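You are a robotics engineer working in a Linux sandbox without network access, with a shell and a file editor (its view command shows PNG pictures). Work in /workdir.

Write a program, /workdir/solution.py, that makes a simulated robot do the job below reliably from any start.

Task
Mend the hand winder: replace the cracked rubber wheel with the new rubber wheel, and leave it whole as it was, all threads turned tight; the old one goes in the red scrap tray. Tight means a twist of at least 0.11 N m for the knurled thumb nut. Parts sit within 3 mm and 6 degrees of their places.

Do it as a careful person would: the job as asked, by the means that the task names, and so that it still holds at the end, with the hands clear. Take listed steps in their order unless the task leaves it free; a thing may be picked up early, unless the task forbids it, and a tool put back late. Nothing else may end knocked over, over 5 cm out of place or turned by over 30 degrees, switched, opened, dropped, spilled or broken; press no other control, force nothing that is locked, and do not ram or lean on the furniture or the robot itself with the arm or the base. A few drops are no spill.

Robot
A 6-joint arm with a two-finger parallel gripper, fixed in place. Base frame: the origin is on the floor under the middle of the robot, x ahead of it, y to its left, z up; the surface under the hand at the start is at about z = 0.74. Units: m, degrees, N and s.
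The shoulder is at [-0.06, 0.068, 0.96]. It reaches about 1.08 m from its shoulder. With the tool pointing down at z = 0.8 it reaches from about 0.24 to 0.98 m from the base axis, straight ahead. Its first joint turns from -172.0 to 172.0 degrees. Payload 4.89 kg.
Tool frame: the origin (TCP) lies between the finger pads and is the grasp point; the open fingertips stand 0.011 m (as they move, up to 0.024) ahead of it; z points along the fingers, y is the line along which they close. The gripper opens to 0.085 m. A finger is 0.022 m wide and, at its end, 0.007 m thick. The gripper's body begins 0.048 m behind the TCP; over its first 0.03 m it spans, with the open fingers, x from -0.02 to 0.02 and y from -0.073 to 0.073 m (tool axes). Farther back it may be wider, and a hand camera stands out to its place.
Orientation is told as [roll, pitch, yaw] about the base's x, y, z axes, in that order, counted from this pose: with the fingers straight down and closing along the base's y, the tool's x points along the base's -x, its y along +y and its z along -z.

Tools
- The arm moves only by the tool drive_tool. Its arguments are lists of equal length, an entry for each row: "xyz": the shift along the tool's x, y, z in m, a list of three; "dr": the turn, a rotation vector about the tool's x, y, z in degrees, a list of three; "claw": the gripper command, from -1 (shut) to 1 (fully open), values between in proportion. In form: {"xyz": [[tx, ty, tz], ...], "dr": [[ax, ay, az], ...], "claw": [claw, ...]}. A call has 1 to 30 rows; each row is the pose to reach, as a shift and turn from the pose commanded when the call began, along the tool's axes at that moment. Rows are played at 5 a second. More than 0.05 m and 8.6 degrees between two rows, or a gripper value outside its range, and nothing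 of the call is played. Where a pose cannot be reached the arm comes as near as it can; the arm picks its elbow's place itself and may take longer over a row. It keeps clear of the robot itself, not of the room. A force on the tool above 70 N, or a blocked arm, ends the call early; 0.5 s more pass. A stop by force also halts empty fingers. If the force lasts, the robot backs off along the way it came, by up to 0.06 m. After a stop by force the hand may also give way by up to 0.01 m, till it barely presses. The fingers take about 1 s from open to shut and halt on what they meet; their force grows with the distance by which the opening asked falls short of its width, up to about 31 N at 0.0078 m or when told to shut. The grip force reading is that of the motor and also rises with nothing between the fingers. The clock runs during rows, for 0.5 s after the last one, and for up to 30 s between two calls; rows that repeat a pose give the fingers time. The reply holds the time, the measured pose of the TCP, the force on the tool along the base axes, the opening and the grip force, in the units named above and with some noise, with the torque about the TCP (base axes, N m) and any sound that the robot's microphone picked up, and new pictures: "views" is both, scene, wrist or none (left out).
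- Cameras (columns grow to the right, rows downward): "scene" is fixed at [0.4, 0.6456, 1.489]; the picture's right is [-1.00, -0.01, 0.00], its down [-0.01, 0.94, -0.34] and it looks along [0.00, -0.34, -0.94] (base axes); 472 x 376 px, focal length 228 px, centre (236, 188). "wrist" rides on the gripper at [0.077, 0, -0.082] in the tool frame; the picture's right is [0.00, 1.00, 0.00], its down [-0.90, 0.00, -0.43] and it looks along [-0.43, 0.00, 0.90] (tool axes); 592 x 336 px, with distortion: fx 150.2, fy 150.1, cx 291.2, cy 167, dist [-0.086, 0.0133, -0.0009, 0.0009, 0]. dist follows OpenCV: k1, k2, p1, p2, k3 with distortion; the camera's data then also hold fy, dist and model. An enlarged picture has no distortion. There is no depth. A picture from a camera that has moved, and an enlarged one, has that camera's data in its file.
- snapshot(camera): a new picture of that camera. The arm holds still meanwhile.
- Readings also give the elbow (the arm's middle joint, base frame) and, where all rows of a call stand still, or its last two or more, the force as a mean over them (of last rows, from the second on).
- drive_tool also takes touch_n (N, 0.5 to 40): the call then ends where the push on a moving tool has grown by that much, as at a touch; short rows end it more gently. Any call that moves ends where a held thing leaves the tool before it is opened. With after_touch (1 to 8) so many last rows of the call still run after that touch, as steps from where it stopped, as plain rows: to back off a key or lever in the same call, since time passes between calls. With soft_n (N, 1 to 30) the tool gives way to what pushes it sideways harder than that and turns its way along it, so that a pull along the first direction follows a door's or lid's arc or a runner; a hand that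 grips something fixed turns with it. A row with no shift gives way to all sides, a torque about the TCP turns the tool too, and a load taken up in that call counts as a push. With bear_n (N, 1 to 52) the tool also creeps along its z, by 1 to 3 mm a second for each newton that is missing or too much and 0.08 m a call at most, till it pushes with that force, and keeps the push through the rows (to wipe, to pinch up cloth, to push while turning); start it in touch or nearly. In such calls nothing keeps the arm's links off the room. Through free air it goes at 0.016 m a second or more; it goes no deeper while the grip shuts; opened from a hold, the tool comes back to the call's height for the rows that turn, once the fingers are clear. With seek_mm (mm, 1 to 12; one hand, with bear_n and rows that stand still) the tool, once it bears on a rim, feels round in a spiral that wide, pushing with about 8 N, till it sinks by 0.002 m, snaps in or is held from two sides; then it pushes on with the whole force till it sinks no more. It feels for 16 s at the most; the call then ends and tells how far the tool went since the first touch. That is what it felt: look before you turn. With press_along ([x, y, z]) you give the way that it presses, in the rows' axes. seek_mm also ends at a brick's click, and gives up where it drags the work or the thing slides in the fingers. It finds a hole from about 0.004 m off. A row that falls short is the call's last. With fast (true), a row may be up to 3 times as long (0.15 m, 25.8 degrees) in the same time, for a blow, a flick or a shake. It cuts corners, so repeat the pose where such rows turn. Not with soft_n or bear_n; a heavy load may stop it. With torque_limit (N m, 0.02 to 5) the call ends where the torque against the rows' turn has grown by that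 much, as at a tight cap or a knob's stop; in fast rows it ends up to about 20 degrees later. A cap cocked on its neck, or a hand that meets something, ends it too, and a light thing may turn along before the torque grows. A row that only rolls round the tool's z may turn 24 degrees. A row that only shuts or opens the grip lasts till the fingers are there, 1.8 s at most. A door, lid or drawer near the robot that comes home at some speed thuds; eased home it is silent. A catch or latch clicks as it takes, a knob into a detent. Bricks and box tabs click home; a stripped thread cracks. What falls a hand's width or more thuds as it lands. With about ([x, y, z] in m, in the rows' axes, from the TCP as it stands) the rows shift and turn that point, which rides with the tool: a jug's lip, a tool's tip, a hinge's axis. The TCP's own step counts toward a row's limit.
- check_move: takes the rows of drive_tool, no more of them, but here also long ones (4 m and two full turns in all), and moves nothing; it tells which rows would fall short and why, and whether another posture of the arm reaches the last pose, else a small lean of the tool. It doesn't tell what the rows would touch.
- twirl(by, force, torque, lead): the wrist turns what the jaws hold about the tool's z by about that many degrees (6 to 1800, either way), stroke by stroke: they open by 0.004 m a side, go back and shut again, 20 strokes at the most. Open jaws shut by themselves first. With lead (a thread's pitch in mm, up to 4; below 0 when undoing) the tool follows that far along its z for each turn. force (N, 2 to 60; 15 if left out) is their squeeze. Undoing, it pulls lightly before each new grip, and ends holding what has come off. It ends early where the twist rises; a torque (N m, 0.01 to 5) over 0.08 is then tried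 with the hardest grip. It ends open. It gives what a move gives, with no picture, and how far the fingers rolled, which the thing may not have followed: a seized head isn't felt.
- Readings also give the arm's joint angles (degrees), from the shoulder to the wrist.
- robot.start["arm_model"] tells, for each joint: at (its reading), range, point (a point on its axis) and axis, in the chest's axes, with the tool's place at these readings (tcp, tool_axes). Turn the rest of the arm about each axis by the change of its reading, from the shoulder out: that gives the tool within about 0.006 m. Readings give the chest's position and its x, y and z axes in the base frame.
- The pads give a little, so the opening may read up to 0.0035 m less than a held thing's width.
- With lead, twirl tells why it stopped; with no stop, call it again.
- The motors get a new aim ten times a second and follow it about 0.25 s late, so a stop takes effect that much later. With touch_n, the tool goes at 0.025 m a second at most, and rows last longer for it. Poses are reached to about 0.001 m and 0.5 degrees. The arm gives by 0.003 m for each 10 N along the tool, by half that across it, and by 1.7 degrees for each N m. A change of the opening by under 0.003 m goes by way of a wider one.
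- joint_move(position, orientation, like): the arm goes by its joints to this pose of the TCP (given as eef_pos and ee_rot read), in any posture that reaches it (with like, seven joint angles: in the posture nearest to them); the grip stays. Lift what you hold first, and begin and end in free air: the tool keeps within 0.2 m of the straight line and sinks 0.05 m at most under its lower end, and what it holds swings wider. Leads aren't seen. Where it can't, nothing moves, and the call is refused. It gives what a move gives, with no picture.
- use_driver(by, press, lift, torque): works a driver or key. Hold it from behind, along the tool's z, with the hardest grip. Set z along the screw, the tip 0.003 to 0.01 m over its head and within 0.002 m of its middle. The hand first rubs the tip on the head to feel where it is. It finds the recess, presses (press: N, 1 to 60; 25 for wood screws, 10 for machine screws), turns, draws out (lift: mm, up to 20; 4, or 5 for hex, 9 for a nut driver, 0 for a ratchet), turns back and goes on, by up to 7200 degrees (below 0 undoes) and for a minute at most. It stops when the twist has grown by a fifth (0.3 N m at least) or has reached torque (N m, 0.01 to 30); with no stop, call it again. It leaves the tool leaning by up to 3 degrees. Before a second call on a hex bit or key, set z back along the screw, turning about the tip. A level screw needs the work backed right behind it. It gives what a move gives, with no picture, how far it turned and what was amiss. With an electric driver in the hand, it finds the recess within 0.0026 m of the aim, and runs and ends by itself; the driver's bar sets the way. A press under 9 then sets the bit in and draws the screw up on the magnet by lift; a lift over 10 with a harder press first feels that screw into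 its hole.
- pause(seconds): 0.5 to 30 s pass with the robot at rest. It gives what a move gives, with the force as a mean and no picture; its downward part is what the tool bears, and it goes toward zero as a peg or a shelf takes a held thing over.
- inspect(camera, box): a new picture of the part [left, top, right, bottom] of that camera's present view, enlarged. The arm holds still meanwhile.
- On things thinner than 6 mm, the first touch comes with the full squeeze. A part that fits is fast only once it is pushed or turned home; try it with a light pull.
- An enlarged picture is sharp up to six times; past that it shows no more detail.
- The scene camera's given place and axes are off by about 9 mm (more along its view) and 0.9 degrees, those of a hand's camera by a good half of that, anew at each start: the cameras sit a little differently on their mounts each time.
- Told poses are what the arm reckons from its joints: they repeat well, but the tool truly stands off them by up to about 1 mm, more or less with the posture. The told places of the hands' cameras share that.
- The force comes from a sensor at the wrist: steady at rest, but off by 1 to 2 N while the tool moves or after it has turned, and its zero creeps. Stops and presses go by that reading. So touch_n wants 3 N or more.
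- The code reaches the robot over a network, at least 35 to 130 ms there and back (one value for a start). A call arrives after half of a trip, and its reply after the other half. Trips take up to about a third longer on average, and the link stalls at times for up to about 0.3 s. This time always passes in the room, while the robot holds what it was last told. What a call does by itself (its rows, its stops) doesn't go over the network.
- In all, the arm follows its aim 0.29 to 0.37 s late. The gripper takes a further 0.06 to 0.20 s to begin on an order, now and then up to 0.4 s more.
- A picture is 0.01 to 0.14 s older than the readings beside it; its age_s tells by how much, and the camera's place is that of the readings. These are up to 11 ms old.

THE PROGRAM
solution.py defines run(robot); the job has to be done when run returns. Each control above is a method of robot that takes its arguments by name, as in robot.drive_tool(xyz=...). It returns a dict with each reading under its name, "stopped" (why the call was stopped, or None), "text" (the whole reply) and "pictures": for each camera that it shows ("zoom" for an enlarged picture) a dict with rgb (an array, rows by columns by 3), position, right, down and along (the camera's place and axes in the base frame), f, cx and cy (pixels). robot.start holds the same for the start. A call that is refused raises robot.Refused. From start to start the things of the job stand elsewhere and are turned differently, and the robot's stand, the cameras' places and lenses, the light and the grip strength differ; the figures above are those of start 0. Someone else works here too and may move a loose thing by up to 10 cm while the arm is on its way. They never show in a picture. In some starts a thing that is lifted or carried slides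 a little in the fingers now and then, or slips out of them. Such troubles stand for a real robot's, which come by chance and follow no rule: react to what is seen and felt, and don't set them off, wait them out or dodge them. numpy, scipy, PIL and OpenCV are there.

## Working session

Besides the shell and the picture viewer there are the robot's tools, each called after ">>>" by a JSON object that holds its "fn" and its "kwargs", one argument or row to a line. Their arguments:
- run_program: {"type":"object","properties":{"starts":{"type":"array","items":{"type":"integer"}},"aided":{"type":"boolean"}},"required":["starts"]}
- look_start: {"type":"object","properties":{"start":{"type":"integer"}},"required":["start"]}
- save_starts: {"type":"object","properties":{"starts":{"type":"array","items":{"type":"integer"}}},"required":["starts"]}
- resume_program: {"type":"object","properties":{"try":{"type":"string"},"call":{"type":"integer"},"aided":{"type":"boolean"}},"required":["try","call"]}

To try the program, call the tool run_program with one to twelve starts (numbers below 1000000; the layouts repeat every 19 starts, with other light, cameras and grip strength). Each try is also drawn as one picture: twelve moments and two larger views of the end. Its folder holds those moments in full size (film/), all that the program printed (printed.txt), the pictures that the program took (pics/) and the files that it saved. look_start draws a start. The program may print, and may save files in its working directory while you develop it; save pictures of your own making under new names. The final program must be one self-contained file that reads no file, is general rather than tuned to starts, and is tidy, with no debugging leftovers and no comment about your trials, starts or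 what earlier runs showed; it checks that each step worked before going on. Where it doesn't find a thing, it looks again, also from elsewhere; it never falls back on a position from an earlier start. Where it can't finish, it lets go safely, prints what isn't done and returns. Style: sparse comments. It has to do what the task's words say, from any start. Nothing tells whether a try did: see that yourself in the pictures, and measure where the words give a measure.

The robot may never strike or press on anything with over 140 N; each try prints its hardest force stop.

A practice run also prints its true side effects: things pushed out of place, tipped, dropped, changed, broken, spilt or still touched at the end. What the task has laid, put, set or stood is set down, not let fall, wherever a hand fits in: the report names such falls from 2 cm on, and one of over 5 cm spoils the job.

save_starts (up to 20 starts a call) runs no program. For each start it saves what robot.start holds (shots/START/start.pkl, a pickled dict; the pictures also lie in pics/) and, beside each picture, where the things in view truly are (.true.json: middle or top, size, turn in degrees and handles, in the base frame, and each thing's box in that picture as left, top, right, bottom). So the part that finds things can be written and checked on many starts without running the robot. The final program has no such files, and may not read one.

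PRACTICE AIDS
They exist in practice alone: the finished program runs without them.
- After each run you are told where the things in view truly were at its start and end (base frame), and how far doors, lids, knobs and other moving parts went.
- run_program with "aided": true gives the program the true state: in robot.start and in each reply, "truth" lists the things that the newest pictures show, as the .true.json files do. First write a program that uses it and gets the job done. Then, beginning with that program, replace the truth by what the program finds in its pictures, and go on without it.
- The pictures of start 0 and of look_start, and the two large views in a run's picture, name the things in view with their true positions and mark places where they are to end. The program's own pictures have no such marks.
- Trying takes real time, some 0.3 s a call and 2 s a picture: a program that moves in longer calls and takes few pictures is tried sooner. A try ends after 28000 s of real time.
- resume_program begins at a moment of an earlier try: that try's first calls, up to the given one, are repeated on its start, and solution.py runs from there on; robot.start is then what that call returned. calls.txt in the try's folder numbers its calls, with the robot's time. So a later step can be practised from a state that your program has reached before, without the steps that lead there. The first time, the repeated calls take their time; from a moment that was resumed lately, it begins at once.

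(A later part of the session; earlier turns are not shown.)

>>> {"fn": "run_program", "kwargs": {
  "starts": [100,101,102,103,104,105,106,107,108,109,110,111]
}}

```text
start 100: the program ran to its end; ended at 554 s after 320 calls; force stops 0; side effects: none; picture: runs/022_start100/film.png
truly, at the start (base frame, m): new rubber wheel middle [0.293, 0.522, 0.75], turned 115.0 degrees; knurled thumb nut middle [0.484, 0.617, 0.788], turned 0.0 degrees; red scrap tray top [0.465, 0.48, 0.744], turned -126.0 degrees; green pattern dial middle [0.163, 0.535, 0.896], turned to -60.0 degrees (shut -60.0, open 60.0); blue spares tray middle [0.268, 0.509, 0.748], turned 8.0 degrees; red scrap tray middle [0.465, 0.48, 0.752], turned 54.0 degrees; winder crank middle [0.416, 0.617, 0.764], turned to 0.0 degrees (shut 0.0, open 360.0); winder reel middle [0.55, 0.631, 0.779], turned 180.0 degrees; winder leaflet middle [0.442, 0.788, 0.873], turned -8.0 degrees
truly, at the end (base frame, m): new rubber wheel middle [0.484, 0.617, 0.763], turned 107.0 degrees; brass bobbin middle [0.484, 0.617, 0.775], turned 0.0 degrees; knurled thumb nut middle [0.484, 0.617, 0.789], turned 102.0 degrees; cracked rubber wheel middle [0.468, 0.48, 0.75], turned -26.0 degrees; red scrap tray top [0.465, 0.48, 0.744], turned -126.0 degrees; green pattern dial middle [0.163, 0.535, 0.896], turned to -60.0 degrees (shut -60.0, open 60.0); winder crank middle [0.416, 0.617, 0.764], turned to 0.0 degrees (shut 0.0, open 360.0); winder reel middle [0.55, 0.631, 0.779], turned 180.0 degrees; red scrap tray middle [0.465, 0.48, 0.752], turned 54.0 degrees; winder leaflet middle [0.442, 0.788, 0.873], turned -8.0 degrees; blue spares tray middle [0.268, 0.509, 0.748], turned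 8.0 degrees; cream lifter lever middle [0.038, 0.576, 0.893], turned to 0.0 degrees (shut 0.0, open 55.0)
truly, parts that move: green pattern dial turns from -60 (shut) to 60 (open) degrees: -60 at the start, -60 to -60 on the way, -60 at the end; winder crank turns from 0 (shut) to 360 (open) degrees: 0 at the start, 0 to 0 on the way, 0 at the end; cream lifter lever turns from 0 (shut) to 55 (open) degrees: 0 at the start, 0 to 0 on the way, 0 at the end
The winder is mended.

start 101: the program ran to its end; ended at 590 s after 314 calls; force stops 0; side effects: none; picture: runs/022_start101/film.png
truly, at the start (base frame, m): new rubber wheel middle [0.28, 0.614, 0.748], turned -86.0 degrees; knurled thumb nut middle [0.434, 0.617, 0.788], turned 0.0 degrees; red scrap tray top [0.445, 0.491, 0.744], turned -122.0 degrees; green pattern dial middle [0.113, 0.535, 0.896], turned to -60.0 degrees (shut -60.0, open 60.0); blue spares tray middle [0.269, 0.482, 0.748], turned 0.0 degrees; winder crank middle [0.366, 0.617, 0.764], turned to 0.0 degrees (shut 0.0, open 360.0); red scrap tray middle [0.445, 0.491, 0.752], turned 58.0 degrees; winder reel middle [0.5, 0.631, 0.779], turned 180.0 degrees; winder leaflet middle [0.383, 0.793, 0.873], turned -4.0 degrees
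truly, at the end (base frame, m): knurled thumb nut middle [0.434, 0.617, 0.789], turned -109.0 degrees; cracked rubber wheel middle [0.449, 0.493, 0.75], turned -12.0 degrees; red scrap tray top [0.445, 0.491, 0.744], turned -122.0 degrees; green pattern dial middle [0.113, 0.535, 0.896], turned to -60.0 degrees (shut -60.0, open 60.0); winder crank middle [0.366, 0.617, 0.764], turned to 0.0 degrees (shut 0.0, open 360.0); winder reel middle [0.5, 0.631, 0.779], turned 180.0 degrees; red scrap tray middle [0.445, 0.491, 0.752], turned 58.0 degrees; blue spares tray middle [0.269, 0.482, 0.748], turned 0.0 degrees; winder leaflet middle [0.383, 0.793, 0.873], turned -4.0 degrees; cream lifter lever middle [-0.012, 0.576, 0.893], turned to 0.0 degrees (shut 0.0, open 55.0)
truly, parts that move: green pattern dial turns from -60 (shut) to 60 (open) degrees: -60 at the start, -60 to -60 on the way, -60 at the end; winder crank turns from 0 (shut) to 360 (open) degrees: 0 at the start, 0 to 0 on the way, 0 at the end; cream lifter lever turns from 0 (shut) to 55 (open) degrees: 0 at the start, 0 to 0 on the way, 0 at the end
The winder is mended.

start 102: the program ran to its end; ended at 582 s after 337 calls; force stops 0; side effects: none; picture: runs/022_start102/film.png
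truly, at the start (base frame, m): new rubber wheel middle [0.531, 0.499, 0.746], turned 31.0 degrees; knurled thumb nut middle [0.534, 0.667, 0.788], turned 0.0 degrees; red scrap tray top [0.664, 0.532, 0.744], turned 180.0 degrees; cream lifter lever middle [0.088, 0.626, 0.893], turned to 0.0 degrees (shut 0.0, open 55.0); green pattern dial middle [0.213, 0.585, 0.896], turned to -60.0 degrees (shut -60.0, open 60.0); red trip lever middle [-0.007, 0.683, 0.872], slid to 0.0 (shut 0.0, open 0.036); blue spares tray middle [0.369, 0.532, 0.748], turned 0.0 degrees
truly, at the end (base frame, m): knurled thumb nut middle [0.534, 0.667, 0.788], turned 97.0 degrees; cracked rubber wheel middle [0.668, 0.531, 0.75], turned -81.0 degrees; red scrap tray top [0.664, 0.532, 0.744], turned -180.0 degrees; green pattern dial middle [0.213, 0.585, 0.896], turned to -60.0 degrees (shut -60.0, open 60.0); winder crank middle [0.466, 0.667, 0.764], turned to 0.0 degrees (shut 0.0, open 360.0); winder reel middle [0.6, 0.681, 0.779], turned -180.0 degrees; blue spares tray middle [0.369, 0.532, 0.748], turned 0.0 degrees; winder leaflet middle [0.562, 0.847, 0.873], turned 3.0 degrees; red scrap tray middle [0.664, 0.532, 0.752], turned 0.0 degrees; cream lifter lever middle [0.088, 0.626, 0.893], turned to 0.0 degrees (shut 0.0, open 55.0)
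truly, parts that move: cream lifter lever turns from 0 (shut) to 55 (open) degrees: 0 at the start, 0 to 0 on the way, 0 at the end; green pattern dial turns from -60 (shut) to 60 (open) degrees: -60 at the start, -60 to -60 on the way, -60 at the end; red trip lever slides from 0 (shut) to 36 (open) mm: 0 at the start, 0 to 0 on the way, 0 at the end; winder crank turns from 0 (shut) to 360 (open) degrees: 0 at the start, 0 to 0 on the way, 0 at the end
The winder is mended.

start 103: the program ran to its end; ended at 666 s after 423 calls; force stops 0; side effects: none; picture: runs/022_start103/film.png
truly, at the start (base frame, m): new rubber wheel middle [0.103, 0.678, 0.746], turned 140.0 degrees; knurled thumb nut middle [0.284, 0.667, 0.788], turned 0.0 degrees; red scrap tray top [0.414, 0.532, 0.744], turned 180.0 degrees; green pattern dial middle [-0.037, 0.585, 0.896], turned to -60.0 degrees (shut -60.0, open 60.0); blue spares tray middle [0.119, 0.532, 0.748], turned 0.0 degrees; cream lifter lever middle [-0.162, 0.626, 0.893], turned to 0.0 degrees (shut 0.0, open 55.0); winder crank middle [0.216, 0.667, 0.764], turned to 0.0 degrees (shut 0.0, open 360.0)
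truly, at the end (base frame, m): knurled thumb nut middle [0.284, 0.667, 0.789], turned -133.0 degrees; cracked rubber wheel middle [0.417, 0.535, 0.75], turned -65.0 degrees; red scrap tray top [0.414, 0.532, 0.744], turned 180.0 degrees; winder crank middle [0.216, 0.667, 0.764], turned to 0.0 degrees (shut 0.0, open 360.0); winder reel middle [0.35, 0.681, 0.779], turned -180.0 degrees; green pattern dial middle [-0.037, 0.585, 0.896], turned to -60.0 degrees (shut -60.0, open 60.0); blue spares tray middle [0.119, 0.532, 0.748], turned 0.0 degrees; red scrap tray middle [0.414, 0.532, 0.752], turned 0.0 degrees; winder leaflet middle [0.231, 0.872, 0.873], turned 0.0 degrees
truly, parts that move: green pattern dial turns from -60 (shut) to 60 (open) degrees: -60 at the start, -60 to -60 on the way, -60 at the end; cream lifter lever turns from 0 (shut) to 55 (open) degrees: 0 at the start, 0 to 0 on the way, 0 at the end; winder crank turns from 0 (shut) to 360 (open) degrees: 0 at the start, 0 to 0 on the way, 0 at the end
Trying again: the thumb nut left the fingers.
The winder is mended.

start 104: the program ran to its end; ended at 533 s after 297 calls; force stops 0; side effects: none; picture: runs/022_start104/film.png
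truly, at the start (base frame, m): new rubber wheel middle [0.496, 0.521, 0.746], turned 162.0 degrees; knurled thumb nut middle [0.484, 0.717, 0.788], turned 0.0 degrees; red scrap tray top [0.614, 0.582, 0.744], turned 180.0 degrees; green pattern dial middle [0.163, 0.635, 0.896], turned to -60.0 degrees (shut -60.0, open 60.0); blue spares tray middle [0.319, 0.582, 0.748], turned 0.0 degrees
truly, at the end (base frame, m): knurled thumb nut middle [0.484, 0.717, 0.789], turned 96.0 degrees; cracked rubber wheel middle [0.617, 0.582, 0.75], turned -82.0 degrees; red scrap tray top [0.614, 0.582, 0.744], turned 180.0 degrees; green pattern dial middle [0.163, 0.635, 0.896], turned to -60.0 degrees (shut -60.0, open 60.0); winder crank middle [0.416, 0.717, 0.764], turned to 0.0 degrees (shut 0.0, open 360.0); winder reel middle [0.55, 0.731, 0.779], turned 180.0 degrees; winder leaflet middle [0.426, 0.883, 0.873], turned -5.0 degrees; blue spares tray middle [0.319, 0.582, 0.748], turned 0.0 degrees; red scrap tray middle [0.614, 0.582, 0.752], turned 0.0 degrees; cream lifter lever middle [0.038, 0.676, 0.893], turned to 0.0 degrees (shut 0.0, open 55.0)
truly, parts that move: green pattern dial turns from -60 (shut) to 60 (open) degrees: -60 at the start, -60 to -60 on the way, -60 at the end; winder crank turns from 0 (shut) to 360 (open) degrees: 0 at the start, 0 to 0 on the way, 0 at the end; cream lifter lever turns from 0 (shut) to 55 (open) degrees: 0 at the start, 0 to 0 on the way, 0 at the end
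The winder is mended.

start 105: the program ran to its end; ended at 528 s after 297 calls; force stops 0; side effects: none; picture: runs/022_start105/film.png
truly, at the start (base frame, m): new rubber wheel middle [0.299, 0.563, 0.746], turned -149.0 degrees; brass bobbin middle [0.434, 0.617, 0.775], turned 0.0 degrees; knurled thumb nut middle [0.434, 0.617, 0.788], turned 0.0 degrees; cracked rubber wheel middle [0.434, 0.617, 0.763], turned 0.0 degrees; red scrap tray top [0.564, 0.482, 0.744], turned 180.0 degrees; red scrap tray middle [0.564, 0.482, 0.752], turned 0.0 degrees
truly, at the end (base frame, m): knurled thumb nut middle [0.434, 0.617, 0.789], turned -81.0 degrees; cracked rubber wheel middle [0.568, 0.482, 0.75], turned -80.0 degrees; red scrap tray top [0.563, 0.482, 0.744], turned 180.0 degrees; green pattern dial middle [0.113, 0.535, 0.896], turned to -60.0 degrees (shut -60.0, open 60.0); winder crank middle [0.366, 0.617, 0.764], turned to 0.0 degrees (shut 0.0, open 360.0); winder reel middle [0.5, 0.631, 0.779], turned -180.0 degrees; blue spares tray middle [0.269, 0.482, 0.748], turned 0.0 degrees; winder leaflet middle [0.444, 0.805, 0.873], turned -6.0 degrees; red scrap tray middle [0.563, 0.482, 0.752], turned 0.0 degrees; cream lifter lever middle [-0.012, 0.576, 0.893], turned to 0.0 degrees (shut 0.0, open 55.0)
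truly, parts that move: winder crank turns from 0 (shut) to 360 (open) degrees: 0 at the start, 0 to 0 on the way, 0 at the end; green pattern dial turns from -60 (shut) to 60 (open) degrees: -60 at the start, -60 to -60 on the way, -60 at the end; cream lifter lever turns from 0 (shut) to 55 (open) degrees: 0 at the start, 0 to 0 on the way, 0 at the end
The winder is mended.

start 106: the program ran to its end; ended at 573 s after 300 calls; force stops 0; side effects: none; picture: runs/022_start106/film.png
truly, at the start (base frame, m): new rubber wheel middle [0.435, 0.43, 0.746], turned -95.0 degrees; brass bobbin middle [0.484, 0.617, 0.775], turned 0.0 degrees; knurled thumb nut middle [0.484, 0.617, 0.788], turned 0.0 degrees; cracked rubber wheel middle [0.484, 0.617, 0.763], turned 0.0 degrees; red scrap tray top [0.614, 0.482, 0.744], turned 180.0 degrees; red scrap tray middle [0.614, 0.482, 0.752], turned 0.0 degrees; blue spares tray middle [0.319, 0.482, 0.748], turned 0.0 degrees; green pattern dial middle [0.163, 0.535, 0.896], turned to -60.0 degrees (shut -60.0, open 60.0); winder crank middle [0.416, 0.617, 0.764], turned to 0.0 degrees (shut 0.0, open 360.0); winder reel middle [0.55, 0.631, 0.779], turned -180.0 degrees
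truly, at the end (base frame, m): new rubber wheel middle [0.484, 0.617, 0.763], turned -17.0 degrees; knurled thumb nut middle [0.484, 0.617, 0.789], turned 103.0 degrees; cracked rubber wheel middle [0.616, 0.483, 0.75], turned -78.0 degrees; red scrap tray top [0.614, 0.482, 0.744], turned -180.0 degrees; green pattern dial middle [0.163, 0.535, 0.896], turned to -60.0 degrees (shut -60.0, open 60.0); winder crank middle [0.416, 0.617, 0.764], turned to 0.0 degrees (shut 0.0, open 360.0); winder reel middle [0.55, 0.631, 0.779], turned -180.0 degrees; winder leaflet middle [0.482, 0.779, 0.873], turned 0.0 degrees; blue spares tray middle [0.319, 0.482, 0.748], turned 0.0 degrees; red scrap tray middle [0.614, 0.482, 0.752], turned 0.0 degrees; cream lifter lever middle [0.038, 0.576, 0.893], turned to 0.0 degrees (shut 0.0, open 55.0)
truly, parts that move: green pattern dial turns from -60 (shut) to 60 (open) degrees: -60 at the start, -60 to -60 on the way, -60 at the end; winder crank turns from 0 (shut) to 360 (open) degrees: 0 at the start, 0 to 0 on the way, 0 at the end; cream lifter lever turns from 0 (shut) to 55 (open) degrees: 0 at the start, 0 to 0 on the way, 0 at the end
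The winder is mended.

start 107: the program ran to its end; ended at 599 s after 315 calls; force stops 0; side effects: none; picture: runs/022_start107/film.png
truly, at the start (base frame, m): new rubber wheel middle [0.629, 0.114, 0.746], turned 91.0 degrees; knurled thumb nut middle [0.767, -0.184, 0.788], turned -90.0 degrees; red scrap tray top [0.654, -0.198, 0.744], turned -170.0 degrees; red scrap tray middle [0.654, -0.198, 0.752], turned 10.0 degrees
truly, at the end (base frame, m): new rubber wheel middle [0.767, -0.184, 0.763], turned 142.0 degrees; brass bobbin middle [0.767, -0.184, 0.775], turned -90.0 degrees; knurled thumb nut middle [0.767, -0.184, 0.789], turned -14.0 degrees; cracked rubber wheel middle [0.658, -0.2, 0.75], turned -90.0 degrees; red scrap tray top [0.654, -0.198, 0.744], turned -170.0 degrees; winder crank middle [0.767, -0.116, 0.764], turned to 0.0 degrees (shut 0.0, open 360.0); winder reel middle [0.781, -0.249, 0.779], turned 90.0 degrees; red scrap tray middle [0.654, -0.198, 0.752], turned 10.0 degrees; green pattern dial middle [0.685, 0.138, 0.896], turned to -60.0 degrees (shut -60.0, open 60.0); blue spares tray middle [0.632, -0.018, 0.748], turned -90.0 degrees; winder leaflet middle [0.946, -0.163, 0.873], turned -87.0 degrees
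truly, parts that move: green pattern dial turns from -60 (shut) to 60 (open) degrees: -60 at the start, -60 to -60 on the way, -60 at the end; winder crank turns from 0 (shut) to 360 (open) degrees: 0 at the start, 0 to 0 on the way, 0 at the end; cream lifter lever turns from 0 (shut) to 55 (open) degrees: 0 at the start, 0 to 0 on the way, 0 at the end; spare machine foot holder slides from 0 (shut) to 9 (open) mm: 0 at the start, 0 to 0 on the way, 0 at the end; red trip lever slides from 0 (shut) to 36 (open) mm: 0 at the start, 0 to 0 on the way, 0 at the end
The winder is mended.

start 108: the program ran to its end; ended at 529 s after 310 calls; force stops 0; side effects: none; picture: runs/022_start108/film.png
truly, at the start (base frame, m): new rubber wheel middle [0.404, 0.392, 0.746], turned -110.0 degrees; knurled thumb nut middle [0.584, 0.667, 0.788], turned 0.0 degrees; red scrap tray top [0.714, 0.532, 0.744], turned 180.0 degrees; cream lifter lever middle [0.138, 0.626, 0.893], turned to 0.0 degrees (shut 0.0, open 55.0); red trip lever middle [0.044, 0.683, 0.872], slid to 0.0 (shut 0.0, open 0.036); green pattern dial middle [0.263, 0.585, 0.896], turned to -60.0 degrees (shut -60.0, open 60.0)
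truly, at the end (base frame, m): knurled thumb nut middle [0.584, 0.667, 0.789], turned -83.0 degrees; cracked rubber wheel middle [0.717, 0.532, 0.75], turned -80.0 degrees; red scrap tray top [0.714, 0.532, 0.744], turned 180.0 degrees; green pattern dial middle [0.263, 0.585, 0.896], turned to -60.0 degrees (shut -60.0, open 60.0); winder crank middle [0.516, 0.667, 0.764], turned to 0.0 degrees (shut 0.0, open 360.0); winder reel middle [0.65, 0.681, 0.779], turned 180.0 degrees; blue spares tray middle [0.419, 0.532, 0.748], turned 0.0 degrees; winder leaflet middle [0.538, 0.859, 0.873], turned -1.0 degrees; red scrap tray middle [0.714, 0.532, 0.752], turned 0.0 degrees; cream lifter lever middle [0.138, 0.626, 0.893], turned to 0.0 degrees (shut 0.0, open 55.0)
truly, parts that move: cream lifter lever turns from 0 (shut) to 55 (open) degrees: 0 at the start, 0 to 0 on the way, 0 at the end; red trip lever slides from 0 (shut) to 36 (open) mm: 0 at the start, 0 to 0 on the way, 0 at the end; green pattern dial turns from -60 (shut) to 60 (open) degrees: -60 at the start, -60 to -60 on the way, -60 at the end; winder crank turns from 0 (shut) to 360 (open) degrees: 0 at the start, 0 to 0 on the way, 0 at the end
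The winder is mended.

start 109: the program ran to its end; ended at 543 s after 295 calls; force stops 0; side effects: none; picture: runs/022_start109/film.png
truly, at the start (base frame, m): new rubber wheel middle [0.439, 0.551, 0.746], turned -161.0 degrees; red scrap tray top [0.614, 0.582, 0.744], turned 180.0 degrees; green pattern dial middle [0.163, 0.635, 0.896], turned to -60.0 degrees (shut -60.0, open 60.0); cream lifter lever middle [0.038, 0.676, 0.893], turned to 0.0 degrees (shut 0.0, open 55.0); blue spares tray middle [0.319, 0.582, 0.748], turned 0.0 degrees; spare machine foot holder middle [-0.032, 0.703, 0.854], slid to 0.0 (shut 0.0, open 0.009); winder crank middle [0.416, 0.717, 0.764], turned to 0.0 degrees (shut 0.0, open 360.0)
truly, at the end (base frame, m): knurled thumb nut middle [0.484, 0.717, 0.788], turned 93.0 degrees; cracked rubber wheel middle [0.618, 0.583, 0.75], turned -82.0 degrees; red scrap tray top [0.614, 0.582, 0.744], turned 180.0 degrees; green pattern dial middle [0.163, 0.635, 0.896], turned to -60.0 degrees (shut -60.0, open 60.0); winder crank middle [0.416, 0.717, 0.764], turned to 0.0 degrees (shut 0.0, open 360.0); winder reel middle [0.55, 0.731, 0.779], turned 180.0 degrees; blue spares tray middle [0.319, 0.582, 0.748], turned 0.0 degrees; winder leaflet middle [0.468, 0.895, 0.873], turned -8.0 degrees; red scrap tray middle [0.614, 0.582, 0.752], turned 0.0 degrees; cream lifter lever middle [0.038, 0.676, 0.893], turned to 0.0 degrees (shut 0.0, open 55.0)
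truly, parts that move: green pattern dial turns from -60 (shut) to 60 (open) degrees: -60 at the start, -60 to -60 on the way, -60 at the end; cream lifter lever turns from 0 (shut) to 55 (open) degrees: 0 at the start, 0 to 0 on the way, 0 at the end; spare machine foot holder slides from 0 (shut) to 9 (open) mm: 0 at the start, 0 to 0 on the way, 0 at the end; winder crank turns from 0 (shut) to 360 (open) degrees: 0 at the start, 0 to 0 on the way, 0 at the end
The winder is mended.

start 110: the program ran to its end; ended at 558 s after 298 calls; force stops 0; side effects: none; picture: runs/022_start110/film.png
truly, at the start (base frame, m): new rubber wheel middle [0.533, 0.639, 0.746], turned 126.0 degrees; brass bobbin middle [0.534, 0.717, 0.775], turned 0.0 degrees; knurled thumb nut middle [0.534, 0.717, 0.788], turned 0.0 degrees; cracked rubber wheel middle [0.534, 0.717, 0.763], turned 0.0 degrees; red scrap tray top [0.664, 0.582, 0.744], turned 180.0 degrees; blue spares tray middle [0.369, 0.582, 0.748], turned 0.0 degrees; red scrap tray middle [0.664, 0.582, 0.752], turned 0.0 degrees; green pattern dial middle [0.213, 0.635, 0.896], turned to -60.0 degrees (shut -60.0, open 60.0); winder crank middle [0.466, 0.717, 0.764], turned to 0.0 degrees (shut 0.0, open 360.0); winder reel middle [0.6, 0.731, 0.779], turned 180.0 degrees
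truly, at the end (base frame, m): new rubber wheel middle [0.534, 0.717, 0.763], turned -153.0 degrees; brass bobbin middle [0.535, 0.717, 0.775], turned 0.0 degrees; knurled thumb nut middle [0.534, 0.717, 0.789], turned 94.0 degrees; cracked rubber wheel middle [0.667, 0.582, 0.75], turned -81.0 degrees; red scrap tray top [0.664, 0.582, 0.744], turned 180.0 degrees; green pattern dial middle [0.213, 0.635, 0.896], turned to -60.0 degrees (shut -60.0, open 60.0); winder crank middle [0.466, 0.717, 0.764], turned to 0.0 degrees (shut 0.0, open 360.0); winder reel middle [0.6, 0.731, 0.779], turned 180.0 degrees; winder leaflet middle [0.488, 0.885, 0.873], turned -2.0 degrees; blue spares tray middle [0.369, 0.582, 0.748], turned 0.0 degrees; red scrap tray middle [0.664, 0.582, 0.752], turned 0.0 degrees; cream lifter lever middle [0.088, 0.676, 0.893], turned to 0.0 degrees (shut 0.0, open 55.0)
truly, parts that move: green pattern dial turns from -60 (shut) to 60 (open) degrees: -60 at the start, -60 to -60 on the way, -60 at the end; winder crank turns from 0 (shut) to 360 (open) degrees: 0 at the start, 0 to 0 on the way, 0 at the end; cream lifter lever turns from 0 (shut) to 55 (open) degrees: 0 at the start, 0 to 0 on the way, 0 at the end
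The winder is mended.

start 111: the program ran to its end; ended at 518 s after 297 calls; force stops 0; side effects: none; picture: runs/022_start111/film.png
truly, at the start (base frame, m): new rubber wheel middle [0.458, 0.503, 0.746], turned 115.0 degrees; brass bobbin middle [0.434, 0.667, 0.775], turned 0.0 degrees; knurled thumb nut middle [0.434, 0.667, 0.788], turned 0.0 degrees; cracked rubber wheel middle [0.434, 0.667, 0.763], turned 0.0 degrees; red scrap tray top [0.564, 0.532, 0.744], turned 180.0 degrees; green pattern dial middle [0.113, 0.585, 0.896], turned to -60.0 degrees (shut -60.0, open 60.0); blue spares tray middle [0.269, 0.532, 0.748], turned 0.0 degrees; red scrap tray middle [0.564, 0.532, 0.752], turned 0.0 degrees; winder crank middle [0.366, 0.667, 0.764], turned to 0.0 degrees (shut 0.0, open 360.0); winder reel middle [0.5, 0.681, 0.779], turned 180.0 degrees
truly, at the end (base frame, m): knurled thumb nut middle [0.434, 0.667, 0.789], turned 99.0 degrees; cracked rubber wheel middle [0.568, 0.533, 0.75], turned -81.0 degrees; red scrap tray top [0.564, 0.532, 0.744], turned 180.0 degrees; winder crank middle [0.366, 0.667, 0.764], turned to 0.0 degrees (shut 0.0, open 360.0); green pattern dial middle [0.113, 0.585, 0.896], turned to -60.0 degrees (shut -60.0, open 60.0); winder reel middle [0.5, 0.681, 0.779], turned 180.0 degrees; blue spares tray middle [0.269, 0.532, 0.748], turned 0.0 degrees; winder leaflet middle [0.406, 0.863, 0.873], turned 0.0 degrees; red scrap tray middle [0.564, 0.532, 0.752], turned 0.0 degrees; cream lifter lever middle [-0.012, 0.626, 0.893], turned to 0.0 degrees (shut 0.0, open 55.0)
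truly, parts that move: green pattern dial turns from -60 (shut) to 60 (open) degrees: -60 at the start, -60 to -60 on the way, -60 at the end; winder crank turns from 0 (shut) to 360 (open) degrees: 0 at the start, 0 to 0 on the way, 0 at the end; cream lifter lever turns from 0 (shut) to 55 (open) degrees: 0 at the start, 0 to 0 on the way, 0 at the end
The winder is mended.
```

```bash
cd /workdir; python3 dev/sm.py 022
```

```text
100 L5 search 2 0 twist ['0.02', '0.1525'] top ['0.05652'] minscore [0.75, 0.88, 0.61, 0.79] tilt {} []
101 L6 search 2 0 twist ['0.16'] top ['0.05621'] minscore [0.73, 0.89, 0.68, 0.8] tilt {} []
102 L7 search 2 0 twist ['0.01', '0.1475', '0.2725'] top ['0.05638'] minscore [0.7, 0.86, 0.55, 0.76] tilt {} []
103 L8 search 4 0 twist ['0.0175', '0.02', '0.165'] top ['0.05617'] minscore [0.69, 0.87, 0.62, 0.77] tilt {} []
104 L9 search 2 0 twist ['0.1975'] top ['0.05631'] minscore [0.71, 0.87, 0.58, 0.76] tilt {} []
105 L10 search 2 0 twist ['0.17'] top ['0.0566'] minscore [0.73, 0.87, 0.63, 0.76] tilt {} []
106 L11 search 2 0 twist ['0.19'] top ['0.05669'] minscore [0.74, 0.86, 0.61, 0.78] tilt {} []
107 L12 search 2 0 twist ['0.17'] top ['0.05652'] minscore [0.7, 0.89, 0.67, 0.81] tilt {} []
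108 L13 search 2 0 twist ['0.17'] top ['0.05666'] minscore [0.79, 0.86, 0.67, 0.77] tilt {} []
109 L14 search 2 0 twist ['0.1875'] top ['0.05625'] minscore [0.78, 0.87, 0.59, 0.75] tilt {} []
110 L15 search 2 0 twist ['0.185'] top ['0.0559'] minscore [0.71, 0.88, 0.6, 0.78] tilt {} []
111 L16 search 2 0 twist ['0.1925'] top ['0.05687'] minscore [0.71, 0.88, 0.6, 0.75] tilt {} []
```

>>> {"fn": "run_program", "kwargs": {
  "starts": [112,113,114,115,116,117,118,119,120,122,124,126]
}}

```text
start 112: the program ran to its end; ended at 582 s after 314 calls; force stops 0; side effects: none; picture: runs/023_start112/film.png
truly, at the start (base frame, m): new rubber wheel middle [0.309, 0.678, 0.746], turned 86.0 degrees; brass bobbin middle [0.334, 0.617, 0.775], turned 0.0 degrees; knurled thumb nut middle [0.334, 0.617, 0.788], turned 0.0 degrees; cracked rubber wheel middle [0.334, 0.617, 0.763], turned 0.0 degrees; red scrap tray top [0.464, 0.482, 0.744], turned 180.0 degrees; red scrap tray middle [0.464, 0.482, 0.752], turned 0.0 degrees
truly, at the end (base frame, m): knurled thumb nut middle [0.334, 0.617, 0.789], turned -79.0 degrees; cracked rubber wheel middle [0.469, 0.483, 0.75], turned -80.0 degrees; red scrap tray top [0.464, 0.482, 0.744], turned 180.0 degrees; winder crank middle [0.266, 0.617, 0.764], turned to 0.0 degrees (shut 0.0, open 360.0); winder reel middle [0.4, 0.631, 0.779], turned -180.0 degrees; green pattern dial middle [0.013, 0.535, 0.896], turned to -60.0 degrees (shut -60.0, open 60.0); blue spares tray middle [0.169, 0.482, 0.748], turned 0.0 degrees; red scrap tray middle [0.464, 0.482, 0.752], turned 0.0 degrees; winder leaflet middle [0.337, 0.824, 0.873], turned 1.0 degrees
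truly, parts that move: winder crank turns from 0 (shut) to 360 (open) degrees: 0 at the start, 0 to 0 on the way, 0 at the end; green pattern dial turns from -60 (shut) to 60 (open) degrees: -60 at the start, -60 to -60 on the way, -60 at the end; cream lifter lever turns from 0 (shut) to 55 (open) degrees: 0 at the start, 0 to 0 on the way, 0 at the end
The winder is mended.

start 113: the program ran to its end; ended at 518 s after 300 calls; force stops 0; side effects: none; picture: runs/023_start113/film.png
truly, at the start (base frame, m): new rubber wheel middle [0.301, 0.616, 0.746], turned 35.0 degrees; brass bobbin middle [0.484, 0.617, 0.775], turned 0.0 degrees; knurled thumb nut middle [0.484, 0.617, 0.788], turned 0.0 degrees; cracked rubber wheel middle [0.484, 0.617, 0.763], turned 0.0 degrees; red scrap tray top [0.438, 0.49, 0.744], turned 2.0 degrees; green pattern dial middle [0.163, 0.535, 0.896], turned to -60.0 degrees (shut -60.0, open 60.0); blue spares tray middle [0.319, 0.482, 0.748], turned 0.0 degrees; red scrap tray middle [0.438, 0.49, 0.752], turned -178.0 degrees; winder crank middle [0.416, 0.617, 0.764], turned to 0.0 degrees (shut 0.0, open 360.0); winder reel middle [0.55, 0.631, 0.779], turned 180.0 degrees
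truly, at the end (base frame, m): new rubber wheel middle [0.484, 0.617, 0.763], turned 115.0 degrees; brass bobbin middle [0.484, 0.617, 0.775], turned 1.0 degrees; knurled thumb nut middle [0.484, 0.617, 0.789], turned 94.0 degrees; cracked rubber wheel middle [0.44, 0.491, 0.75], turned -69.0 degrees; red scrap tray top [0.438, 0.49, 0.744], turned 2.0 degrees; green pattern dial middle [0.163, 0.535, 0.896], turned to -60.0 degrees (shut -60.0, open 60.0); winder crank middle [0.416, 0.617, 0.764], turned to 0.0 degrees (shut 0.0, open 360.0); red scrap tray middle [0.438, 0.49, 0.752], turned -178.0 degrees; winder reel middle [0.55, 0.631, 0.779], turned 180.0 degrees; blue spares tray middle [0.319, 0.482, 0.748], turned 0.0 degrees; winder leaflet middle [0.511, 0.807, 0.873], turned -4.0 degrees; cream lifter lever middle [0.038, 0.576, 0.893], turned to 0.0 degrees (shut 0.0, open 55.0)
truly, parts that move: green pattern dial turns from -60 (shut) to 60 (open) degrees: -60 at the start, -60 to -60 on the way, -60 at the end; winder crank turns from 0 (shut) to 360 (open) degrees: 0 at the start, 0 to 0 on the way, 0 at the end; cream lifter lever turns from 0 (shut) to 55 (open) degrees: 0 at the start, 0 to 0 on the way, 0 at the end; spare machine foot holder slides from 0 (shut) to 9 (open) mm: 0 at the start, 0 to 0 on the way, 0 at the end
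The winder is mended.

start 114: the program ran to its end; ended at 549 s after 308 calls; force stops 0; side effects: none; picture: runs/023_start114/film.png
truly, at the start (base frame, m): red scrap tray top [0.503, 0.5, 0.744], turned -82.0 degrees; red trip lever middle [-0.007, 0.633, 0.872], slid to 0.0 (shut 0.0, open 0.036); green pattern dial middle [0.213, 0.535, 0.896], turned to -60.0 degrees (shut -60.0, open 60.0)
truly, at the end (base frame, m): new rubber wheel middle [0.534, 0.617, 0.763], turned -117.0 degrees; brass bobbin middle [0.534, 0.617, 0.775], turned -34.0 degrees; knurled thumb nut middle [0.534, 0.617, 0.788], turned -86.0 degrees; cracked rubber wheel middle [0.503, 0.504, 0.75], turned 0.0 degrees; red scrap tray top [0.503, 0.5, 0.744], turned -82.0 degrees; green pattern dial middle [0.213, 0.535, 0.896], turned to -60.0 degrees (shut -60.0, open 60.0); winder crank middle [0.466, 0.617, 0.764], turned to 0.0 degrees (shut 0.0, open 360.0); red scrap tray middle [0.503, 0.5, 0.752], turned 98.0 degrees; winder reel middle [0.6, 0.631, 0.779], turned -180.0 degrees; blue spares tray middle [0.369, 0.482, 0.748], turned 0.0 degrees; winder leaflet middle [0.526, 0.797, 0.873], turned -8.0 degrees; cream lifter lever middle [0.088, 0.576, 0.893], turned to 0.0 degrees (shut 0.0, open 55.0)
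truly, parts that move: red trip lever slides from 0 (shut) to 36 (open) mm: 0 at the start, 0 to 0 on the way, 0 at the end; green pattern dial turns from -60 (shut) to 60 (open) degrees: -60 at the start, -60 to -60 on the way, -60 at the end; winder crank turns from 0 (shut) to 360 (open) degrees: 0 at the start, 0 to 0 on the way, 0 at the end; cream lifter lever turns from 0 (shut) to 55 (open) degrees: 0 at the start, 0 to 0 on the way, 0 at the end
The winder is mended.

start 115: the program ran to its end; ended at 552 s after 308 calls; force stops 0; side effects: none; picture: runs/023_start115/film.png
truly, at the start (base frame, m): new rubber wheel middle [0.538, -0.257, 0.746], turned 124.0 degrees; knurled thumb nut middle [0.717, -0.334, 0.788], turned -90.0 degrees; red scrap tray top [0.602, -0.361, 0.744], turned -26.0 degrees; red scrap tray middle [0.602, -0.361, 0.752], turned 154.0 degrees; blue spares tray middle [0.582, -0.168, 0.748], turned -90.0 degrees
truly, at the end (base frame, m): new rubber wheel middle [0.717, -0.334, 0.763], turned 48.0 degrees; brass bobbin middle [0.717, -0.334, 0.775], turned -120.0 degrees; knurled thumb nut middle [0.717, -0.334, 0.789], turned -172.0 degrees; cracked rubber wheel middle [0.605, -0.365, 0.75], turned -101.0 degrees; red scrap tray top [0.602, -0.361, 0.744], turned -26.0 degrees; winder crank middle [0.717, -0.266, 0.764], turned to 0.0 degrees (shut 0.0, open 360.0); green pattern dial middle [0.635, -0.012, 0.896], turned to -60.0 degrees (shut -60.0, open 60.0); winder reel middle [0.731, -0.399, 0.779], turned 90.0 degrees; red scrap tray middle [0.602, -0.361, 0.752], turned 154.0 degrees; blue spares tray middle [0.582, -0.168, 0.748], turned -90.0 degrees; winder leaflet middle [0.912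, -0.291, 0.873], turned -86.0 degrees; cream lifter lever middle [0.676, 0.113, 0.893], turned to 0.0 degrees (shut 0.0, open 55.0)
truly, parts that move: green pattern dial turns from -60 (shut) to 60 (open) degrees: -60 at the start, -60 to -60 on the way, -60 at the end; winder crank turns from 0 (shut) to 360 (open) degrees: 0 at the start, 0 to 0 on the way, 0 at the end; cream lifter lever turns from 0 (shut) to 55 (open) degrees: 0 at the start, 0 to 0 on the way, 0 at the end
Trying again: the fingers missed the new wheel.
The winder is mended.

start 116: the program ran to its end; ended at 498 s after 313 calls; force stops 0; side effects: none; picture: runs/023_start116/film.png
truly, at the start (base frame, m): new rubber wheel middle [0.487, 0.534, 0.746], turned -27.0 degrees; knurled thumb nut middle [0.534, 0.617, 0.788], turned 0.0 degrees; red scrap tray top [0.664, 0.482, 0.744], turned 180.0 degrees; cream lifter lever middle [0.088, 0.576, 0.893], turned to 0.0 degrees (shut 0.0, open 55.0); green pattern dial middle [0.213, 0.535, 0.896], turned to -60.0 degrees (shut -60.0, open 60.0); red trip lever middle [-0.007, 0.633, 0.872], slid to 0.0 (shut 0.0, open 0.036); blue spares tray middle [0.369, 0.482, 0.748], turned 0.0 degrees
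truly, at the end (base frame, m): knurled thumb nut middle [0.534, 0.617, 0.788], turned 92.0 degrees; cracked rubber wheel middle [0.668, 0.484, 0.75], turned -80.0 degrees; red scrap tray top [0.663, 0.482, 0.744], turned -180.0 degrees; green pattern dial middle [0.213, 0.535, 0.896], turned to -60.0 degrees (shut -60.0, open 60.0); winder crank middle [0.466, 0.617, 0.764], turned to 0.0 degrees (shut 0.0, open 360.0); winder reel middle [0.6, 0.631, 0.779], turned -180.0 degrees; blue spares tray middle [0.369, 0.482, 0.748], turned 0.0 degrees; winder leaflet middle [0.514, 0.806, 0.873], turned -3.0 degrees; red scrap tray middle [0.663, 0.482, 0.752], turned 0.0 degrees; cream lifter lever middle [0.088, 0.576, 0.893], turned to 0.0 degrees (shut 0.0, open 55.0)
truly, parts that move: cream lifter lever turns from 0 (shut) to 55 (open) degrees: 0 at the start, 0 to 0 on the way, 0 at the end; green pattern dial turns from -60 (shut) to 60 (open) degrees: -60 at the start, -60 to -60 on the way, -60 at the end; red trip lever slides from 0 (shut) to 36 (open) mm: 0 at the start, 0 to 0 on the way, 0 at the end; winder crank turns from 0 (shut) to 360 (open) degrees: 0 at the start, 0 to 0 on the way, 0 at the end
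The winder is mended.

start 117: the program ran to its end; ended at 613 s after 344 calls; force stops 0; side effects: none; picture: runs/023_start117/film.png
truly, at the start (base frame, m): new rubber wheel middle [0.38, 0.353, 0.746], turned -57.0 degrees; red scrap tray top [0.714, 0.532, 0.744], turned 180.0 degrees; green pattern dial middle [0.263, 0.585, 0.896], turned to -60.0 degrees (shut -60.0, open 60.0); cream lifter lever middle [0.138, 0.626, 0.893], turned to 0.0 degrees (shut 0.0, open 55.0); blue spares tray middle [0.419, 0.532, 0.748], turned 0.0 degrees; spare machine foot holder middle [0.068, 0.653, 0.854], slid to 0.0 (shut 0.0, open 0.009)
truly, at the end (base frame, m): knurled thumb nut middle [0.584, 0.667, 0.789], turned -79.0 degrees; cracked rubber wheel middle [0.718, 0.534, 0.75], turned -80.0 degrees; red scrap tray top [0.714, 0.532, 0.744], turned 180.0 degrees; green pattern dial middle [0.263, 0.585, 0.896], turned to -60.0 degrees (shut -60.0, open 60.0); winder crank middle [0.516, 0.667, 0.764], turned to 0.0 degrees (shut 0.0, open 360.0); winder reel middle [0.65, 0.681, 0.779], turned 180.0 degrees; blue spares tray middle [0.419, 0.532, 0.748], turned 0.0 degrees; winder leaflet middle [0.61, 0.855, 0.873], turned 6.0 degrees; red scrap tray middle [0.714, 0.532, 0.752], turned 0.0 degrees; cream lifter lever middle [0.138, 0.626, 0.893], turned to 0.0 degrees (shut 0.0, open 55.0)
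truly, parts that move: green pattern dial turns from -60 (shut) to 60 (open) degrees: -60 at the start, -60 to -60 on the way, -60 at the end; cream lifter lever turns from 0 (shut) to 55 (open) degrees: 0 at the start, 0 to 0 on the way, 0 at the end; spare machine foot holder slides from 0 (shut) to 9 (open) mm: 0 at the start, 0 to 0 on the way, 0 at the end; winder crank turns from 0 (shut) to 360 (open) degrees: 0 at the start, 0 to 0 on the way, 0 at the end
Trying again: the fingers missed the bobbin.
The winder is mended.

start 118: the program ran to its end; ended at 547 s after 298 calls; force stops 0; side effects: none; picture: runs/023_start118/film.png
truly, at the start (base frame, m): new rubber wheel middle [0.459, 0.42, 0.746], turned -160.0 degrees; brass bobbin middle [0.534, 0.617, 0.775], turned 0.0 degrees; knurled thumb nut middle [0.534, 0.617, 0.788], turned 0.0 degrees; cracked rubber wheel middle [0.534, 0.617, 0.763], turned 0.0 degrees; red scrap tray top [0.664, 0.482, 0.744], turned 180.0 degrees; blue spares tray middle [0.369, 0.482, 0.748], turned 0.0 degrees; red scrap tray middle [0.664, 0.482, 0.752], turned 0.0 degrees
truly, at the end (base frame, m): knurled thumb nut middle [0.534, 0.617, 0.789], turned 98.0 degrees; cracked rubber wheel middle [0.666, 0.484, 0.75], turned -79.0 degrees; red scrap tray top [0.664, 0.482, 0.744], turned -180.0 degrees; green pattern dial middle [0.213, 0.535, 0.896], turned to -60.0 degrees (shut -60.0, open 60.0); winder crank middle [0.466, 0.617, 0.764], turned to 0.0 degrees (shut 0.0, open 360.0); winder reel middle [0.6, 0.631, 0.779], turned -180.0 degrees; winder leaflet middle [0.515, 0.767, 0.873], turned 0.0 degrees; blue spares tray middle [0.369, 0.482, 0.748], turned 0.0 degrees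; red scrap tray middle [0.664, 0.482, 0.752], turned 0.0 degrees; cream lifter lever middle [0.088, 0.576, 0.893], turned to 0.0 degrees (shut 0.0, open 55.0)
truly, parts that move: winder crank turns from 0 (shut) to 360 (open) degrees: 0 at the start, 0 to 0 on the way, 0 at the end; green pattern dial turns from -60 (shut) to 60 (open) degrees: -60 at the start, -60 to -60 on the way, -60 at the end; cream lifter lever turns from 0 (shut) to 55 (open) degrees: 0 at the start, 0 to 0 on the way, 0 at the end
The winder is mended.

start 119: the program ran to its end; ended at 1146 s after 1208 calls; force stops 0; side effects: none; picture: runs/023_start119/film.png
truly, at the start (base frame, m): new rubber wheel middle [0.292, 0.522, 0.75], turned 115.0 degrees; brass bobbin middle [0.484, 0.617, 0.775], turned 0.0 degrees; knurled thumb nut middle [0.484, 0.617, 0.788], turned 0.0 degrees; red scrap tray top [0.465, 0.48, 0.744], turned -126.0 degrees; green pattern dial middle [0.163, 0.535, 0.896], turned to -60.0 degrees (shut -60.0, open 60.0); blue spares tray middle [0.267, 0.509, 0.748], turned 8.0 degrees; red scrap tray middle [0.465, 0.48, 0.752], turned 54.0 degrees
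truly, at the end (base frame, m): new rubber wheel middle [0.292, 0.522, 0.75], turned 115.0 degrees; brass bobbin middle [0.575, 0.461, 0.746], turned 0.0 degrees; knurled thumb nut middle [0.58, 0.525, 0.747], turned 97.0 degrees; cracked rubber wheel middle [0.468, 0.483, 0.75], turned -27.0 degrees; red scrap tray top [0.465, 0.48, 0.744], turned -126.0 degrees; winder reel middle [0.549, 0.631, 0.779], turned 158.0 degrees; winder leaflet middle [0.441, 0.788, 0.873], turned -7.0 degrees; winder crank middle [0.416, 0.617, 0.764], turned to 0.0 degrees (shut 0.0, open 360.0); red scrap tray middle [0.465, 0.48, 0.752], turned 54.0 degrees; green pattern dial middle [0.163, 0.535, 0.896], turned to -60.0 degrees (shut -60.0, open 60.0); blue spares tray middle [0.267, 0.509, 0.748], turned 8.0 degrees
truly, parts that move: green pattern dial turns from -60 (shut) to 60 (open) degrees: -60 at the start, -60 to -60 on the way, -60 at the end; winder crank turns from 0 (shut) to 360 (open) degrees: 0 at the start, 0 to 0 on the way, 0 at the end; cream lifter lever turns from 0 (shut) to 55 (open) degrees: 0 at the start, 0 to 0 on the way, 0 at the end
Trying again: the fingers missed the new wheel.
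Trying again: the fingers missed the new wheel.
Trying again: the fingers missed the new wheel.
Trying again: the fingers missed the new wheel.
Trying again: the fingers missed the new wheel.
Trying again: the fingers missed the new wheel.
Trying again: the fingers missed the new wheel.
Trying again: the fingers missed the new wheel.
Trying again: the fingers missed the new wheel.
Trying again: the fingers missed the new wheel.
Stopped: it failed too often. Not done: fit the new wheel, refit the bobbin, turn the thumb nut tight, check the scrap tray.

start 120: the program ran to its end; ended at 591 s after 324 calls; force stops 0; side effects: none; picture: runs/023_start120/film.png
truly, at the start (base frame, m): new rubber wheel middle [0.28, 0.614, 0.748], turned -86.0 degrees; red scrap tray top [0.445, 0.491, 0.744], turned -122.0 degrees; green pattern dial middle [0.113, 0.535, 0.896], turned to -60.0 degrees (shut -60.0, open 60.0); blue spares tray middle [0.269, 0.482, 0.748], turned 0.0 degrees; cream lifter lever middle [-0.012, 0.576, 0.893], turned to 0.0 degrees (shut 0.0, open 55.0); winder crank middle [0.366, 0.617, 0.764], turned to 0.0 degrees (shut 0.0, open 360.0); red scrap tray middle [0.445, 0.491, 0.752], turned 58.0 degrees; winder reel middle [0.5, 0.631, 0.779], turned -180.0 degrees
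truly, at the end (base frame, m): knurled thumb nut middle [0.434, 0.617, 0.789], turned 105.0 degrees; cracked rubber wheel middle [0.446, 0.492, 0.75], turned -4.0 degrees; red scrap tray top [0.445, 0.491, 0.744], turned -122.0 degrees; green pattern dial middle [0.113, 0.535, 0.896], turned to -60.0 degrees (shut -60.0, open 60.0); winder crank middle [0.366, 0.617, 0.764], turned to 0.0 degrees (shut 0.0, open 360.0); winder reel middle [0.5, 0.631, 0.779], turned -180.0 degrees; red scrap tray middle [0.445, 0.491, 0.752], turned 58.0 degrees; blue spares tray middle [0.269, 0.482, 0.748], turned 0.0 degrees; winder leaflet middle [0.383, 0.793, 0.873], turned -4.0 degrees; cream lifter lever middle [-0.012, 0.576, 0.893], turned to 0.0 degrees (shut 0.0, open 55.0)
truly, parts that move: green pattern dial turns from -60 (shut) to 60 (open) degrees: -60 at the start, -60 to -60 on the way, -60 at the end; cream lifter lever turns from 0 (shut) to 55 (open) degrees: 0 at the start, 0 to 0 on the way, 0 at the end; winder crank turns from 0 (shut) to 360 (open) degrees: 0 at the start, 0 to 0 on the way, 0 at the end
The winder is mended.

start 122: the program ran to its end; ended at 511 s after 307 calls; force stops 0; side effects: none; picture: runs/023_start122/film.png
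truly, at the start (base frame, m): new rubber wheel middle [0.103, 0.678, 0.746], turned 140.0 degrees; knurled thumb nut middle [0.284, 0.667, 0.788], turned 0.0 degrees; red scrap tray top [0.414, 0.532, 0.744], turned 180.0 degrees; green pattern dial middle [-0.037, 0.585, 0.896], turned to -60.0 degrees (shut -60.0, open 60.0); blue spares tray middle [0.119, 0.532, 0.748], turned 0.0 degrees; winder crank middle [0.216, 0.667, 0.764], turned to 0.0 degrees (shut 0.0, open 360.0); winder reel middle [0.35, 0.681, 0.779], turned 180.0 degrees; red scrap tray middle [0.414, 0.532, 0.752], turned 0.0 degrees; winder leaflet middle [0.231, 0.872, 0.873], turned 0.0 degrees
truly, at the end (base frame, m): knurled thumb nut middle [0.284, 0.667, 0.789], turned 97.0 degrees; cracked rubber wheel middle [0.416, 0.534, 0.75], turned -65.0 degrees; red scrap tray top [0.414, 0.532, 0.744], turned 180.0 degrees; winder crank middle [0.216, 0.667, 0.764], turned to 0.0 degrees (shut 0.0, open 360.0); winder reel middle [0.35, 0.681, 0.779], turned 180.0 degrees; green pattern dial middle [-0.037, 0.585, 0.896], turned to -60.0 degrees (shut -60.0, open 60.0); blue spares tray middle [0.119, 0.532, 0.748], turned 0.0 degrees; red scrap tray middle [0.414, 0.532, 0.752], turned 0.0 degrees; winder leaflet middle [0.231, 0.872, 0.873], turned 0.0 degrees
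truly, parts that move: green pattern dial turns from -60 (shut) to 60 (open) degrees: -60 at the start, -60 to -60 on the way, -60 at the end; winder crank turns from 0 (shut) to 360 (open) degrees: 0 at the start, 0 to 0 on the way, 0 at the end; cream lifter lever turns from 0 (shut) to 55 (open) degrees: 0 at the start, 0 to 0 on the way, 0 at the end
The winder is mended.

start 124: the program ran to its end; ended at 548 s after 309 calls; force stops 0; side effects: none; picture: runs/023_start124/film.png
truly, at the start (base frame, m): new rubber wheel middle [0.3, 0.563, 0.746], turned -149.0 degrees; knurled thumb nut middle [0.434, 0.617, 0.788], turned 0.0 degrees; red scrap tray top [0.564, 0.482, 0.744], turned 180.0 degrees; green pattern dial middle [0.113, 0.535, 0.896], turned to -60.0 degrees (shut -60.0, open 60.0); winder crank middle [0.366, 0.617, 0.764], turned to 0.0 degrees (shut 0.0, open 360.0); blue spares tray middle [0.269, 0.482, 0.748], turned 0.0 degrees; winder reel middle [0.5, 0.631, 0.779], turned 180.0 degrees; red scrap tray middle [0.564, 0.482, 0.752], turned 0.0 degrees; winder leaflet middle [0.444, 0.805, 0.873], turned -6.0 degrees
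truly, at the end (base frame, m): knurled thumb nut middle [0.434, 0.617, 0.789], turned -78.0 degrees; cracked rubber wheel middle [0.567, 0.482, 0.75], turned -80.0 degrees; red scrap tray top [0.564, 0.482, 0.744], turned 180.0 degrees; green pattern dial middle [0.113, 0.535, 0.896], turned to -60.0 degrees (shut -60.0, open 60.0); winder crank middle [0.366, 0.617, 0.764], turned to 0.0 degrees (shut 0.0, open 360.0); winder reel middle [0.5, 0.631, 0.779], turned 180.0 degrees; blue spares tray middle [0.269, 0.482, 0.748], turned 0.0 degrees; winder leaflet middle [0.444, 0.805, 0.873], turned -6.0 degrees; red scrap tray middle [0.564, 0.482, 0.752], turned 0.0 degrees; cream lifter lever middle [-0.012, 0.576, 0.893], turned to 0.0 degrees (shut 0.0, open 55.0)
truly, parts that move: green pattern dial turns from -60 (shut) to 60 (open) degrees: -60 at the start, -60 to -60 on the way, -60 at the end; winder crank turns from 0 (shut) to 360 (open) degrees: 0 at the start, 0 to 0 on the way, 0 at the end; cream lifter lever turns from 0 (shut) to 55 (open) degrees: 0 at the start, 0 to 0 on the way, 0 at the end
The winder is mended.

start 126: the program ran to its end; ended at 591 s after 320 calls; force stops 0; side effects: none; picture: runs/023_start126/film.png
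truly, at the start (base frame, m): new rubber wheel middle [0.629, 0.114, 0.746], turned 91.0 degrees; brass bobbin middle [0.767, -0.184, 0.775], turned -90.0 degrees; knurled thumb nut middle [0.767, -0.184, 0.788], turned -90.0 degrees; red scrap tray top [0.654, -0.198, 0.744], turned -170.0 degrees; green pattern dial middle [0.685, 0.138, 0.896], turned to -60.0 degrees (shut -60.0, open 60.0); cream lifter lever middle [0.726, 0.263, 0.893], turned to 0.0 degrees (shut 0.0, open 55.0); blue spares tray middle [0.632, -0.018, 0.748], turned -90.0 degrees; red trip lever middle [0.783, 0.357, 0.872], slid to 0.0 (shut 0.0, open 0.036); winder crank middle [0.767, -0.116, 0.764], turned to 0.0 degrees (shut 0.0, open 360.0); red scrap tray middle [0.654, -0.198, 0.752], turned 10.0 degrees
truly, at the end (base frame, m): new rubber wheel middle [0.767, -0.184, 0.763], turned -18.0 degrees; knurled thumb nut middle [0.767, -0.184, 0.788], turned -178.0 degrees; cracked rubber wheel middle [0.657, -0.199, 0.75], turned -90.0 degrees; red scrap tray top [0.654, -0.198, 0.744], turned -170.0 degrees; winder crank middle [0.767, -0.116, 0.764], turned to 0.0 degrees (shut 0.0, open 360.0); winder reel middle [0.781, -0.249, 0.779], turned 90.0 degrees; red scrap tray middle [0.654, -0.198, 0.752], turned 10.0 degrees; green pattern dial middle [0.685, 0.138, 0.896], turned to -60.0 degrees (shut -60.0, open 60.0); blue spares tray middle [0.632, -0.018, 0.748], turned -90.0 degrees; winder leaflet middle [0.946, -0.163, 0.873], turned -87.0 degrees
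truly, parts that move: green pattern dial turns from -60 (shut) to 60 (open) degrees: -60 at the start, -60 to -60 on the way, -60 at the end; cream lifter lever turns from 0 (shut) to 55 (open) degrees: 0 at the start, 0 to 0 on the way, 0 at the end; red trip lever slides from 0 (shut) to 36 (open) mm: 0 at the start, 0 to 0 on the way, 0 at the end; winder crank turns from 0 (shut) to 360 (open) degrees: 0 at the start, 0 to 0 on the way, 0 at the end
Trying again: the fingers missed the new wheel.
The winder is mended.
```

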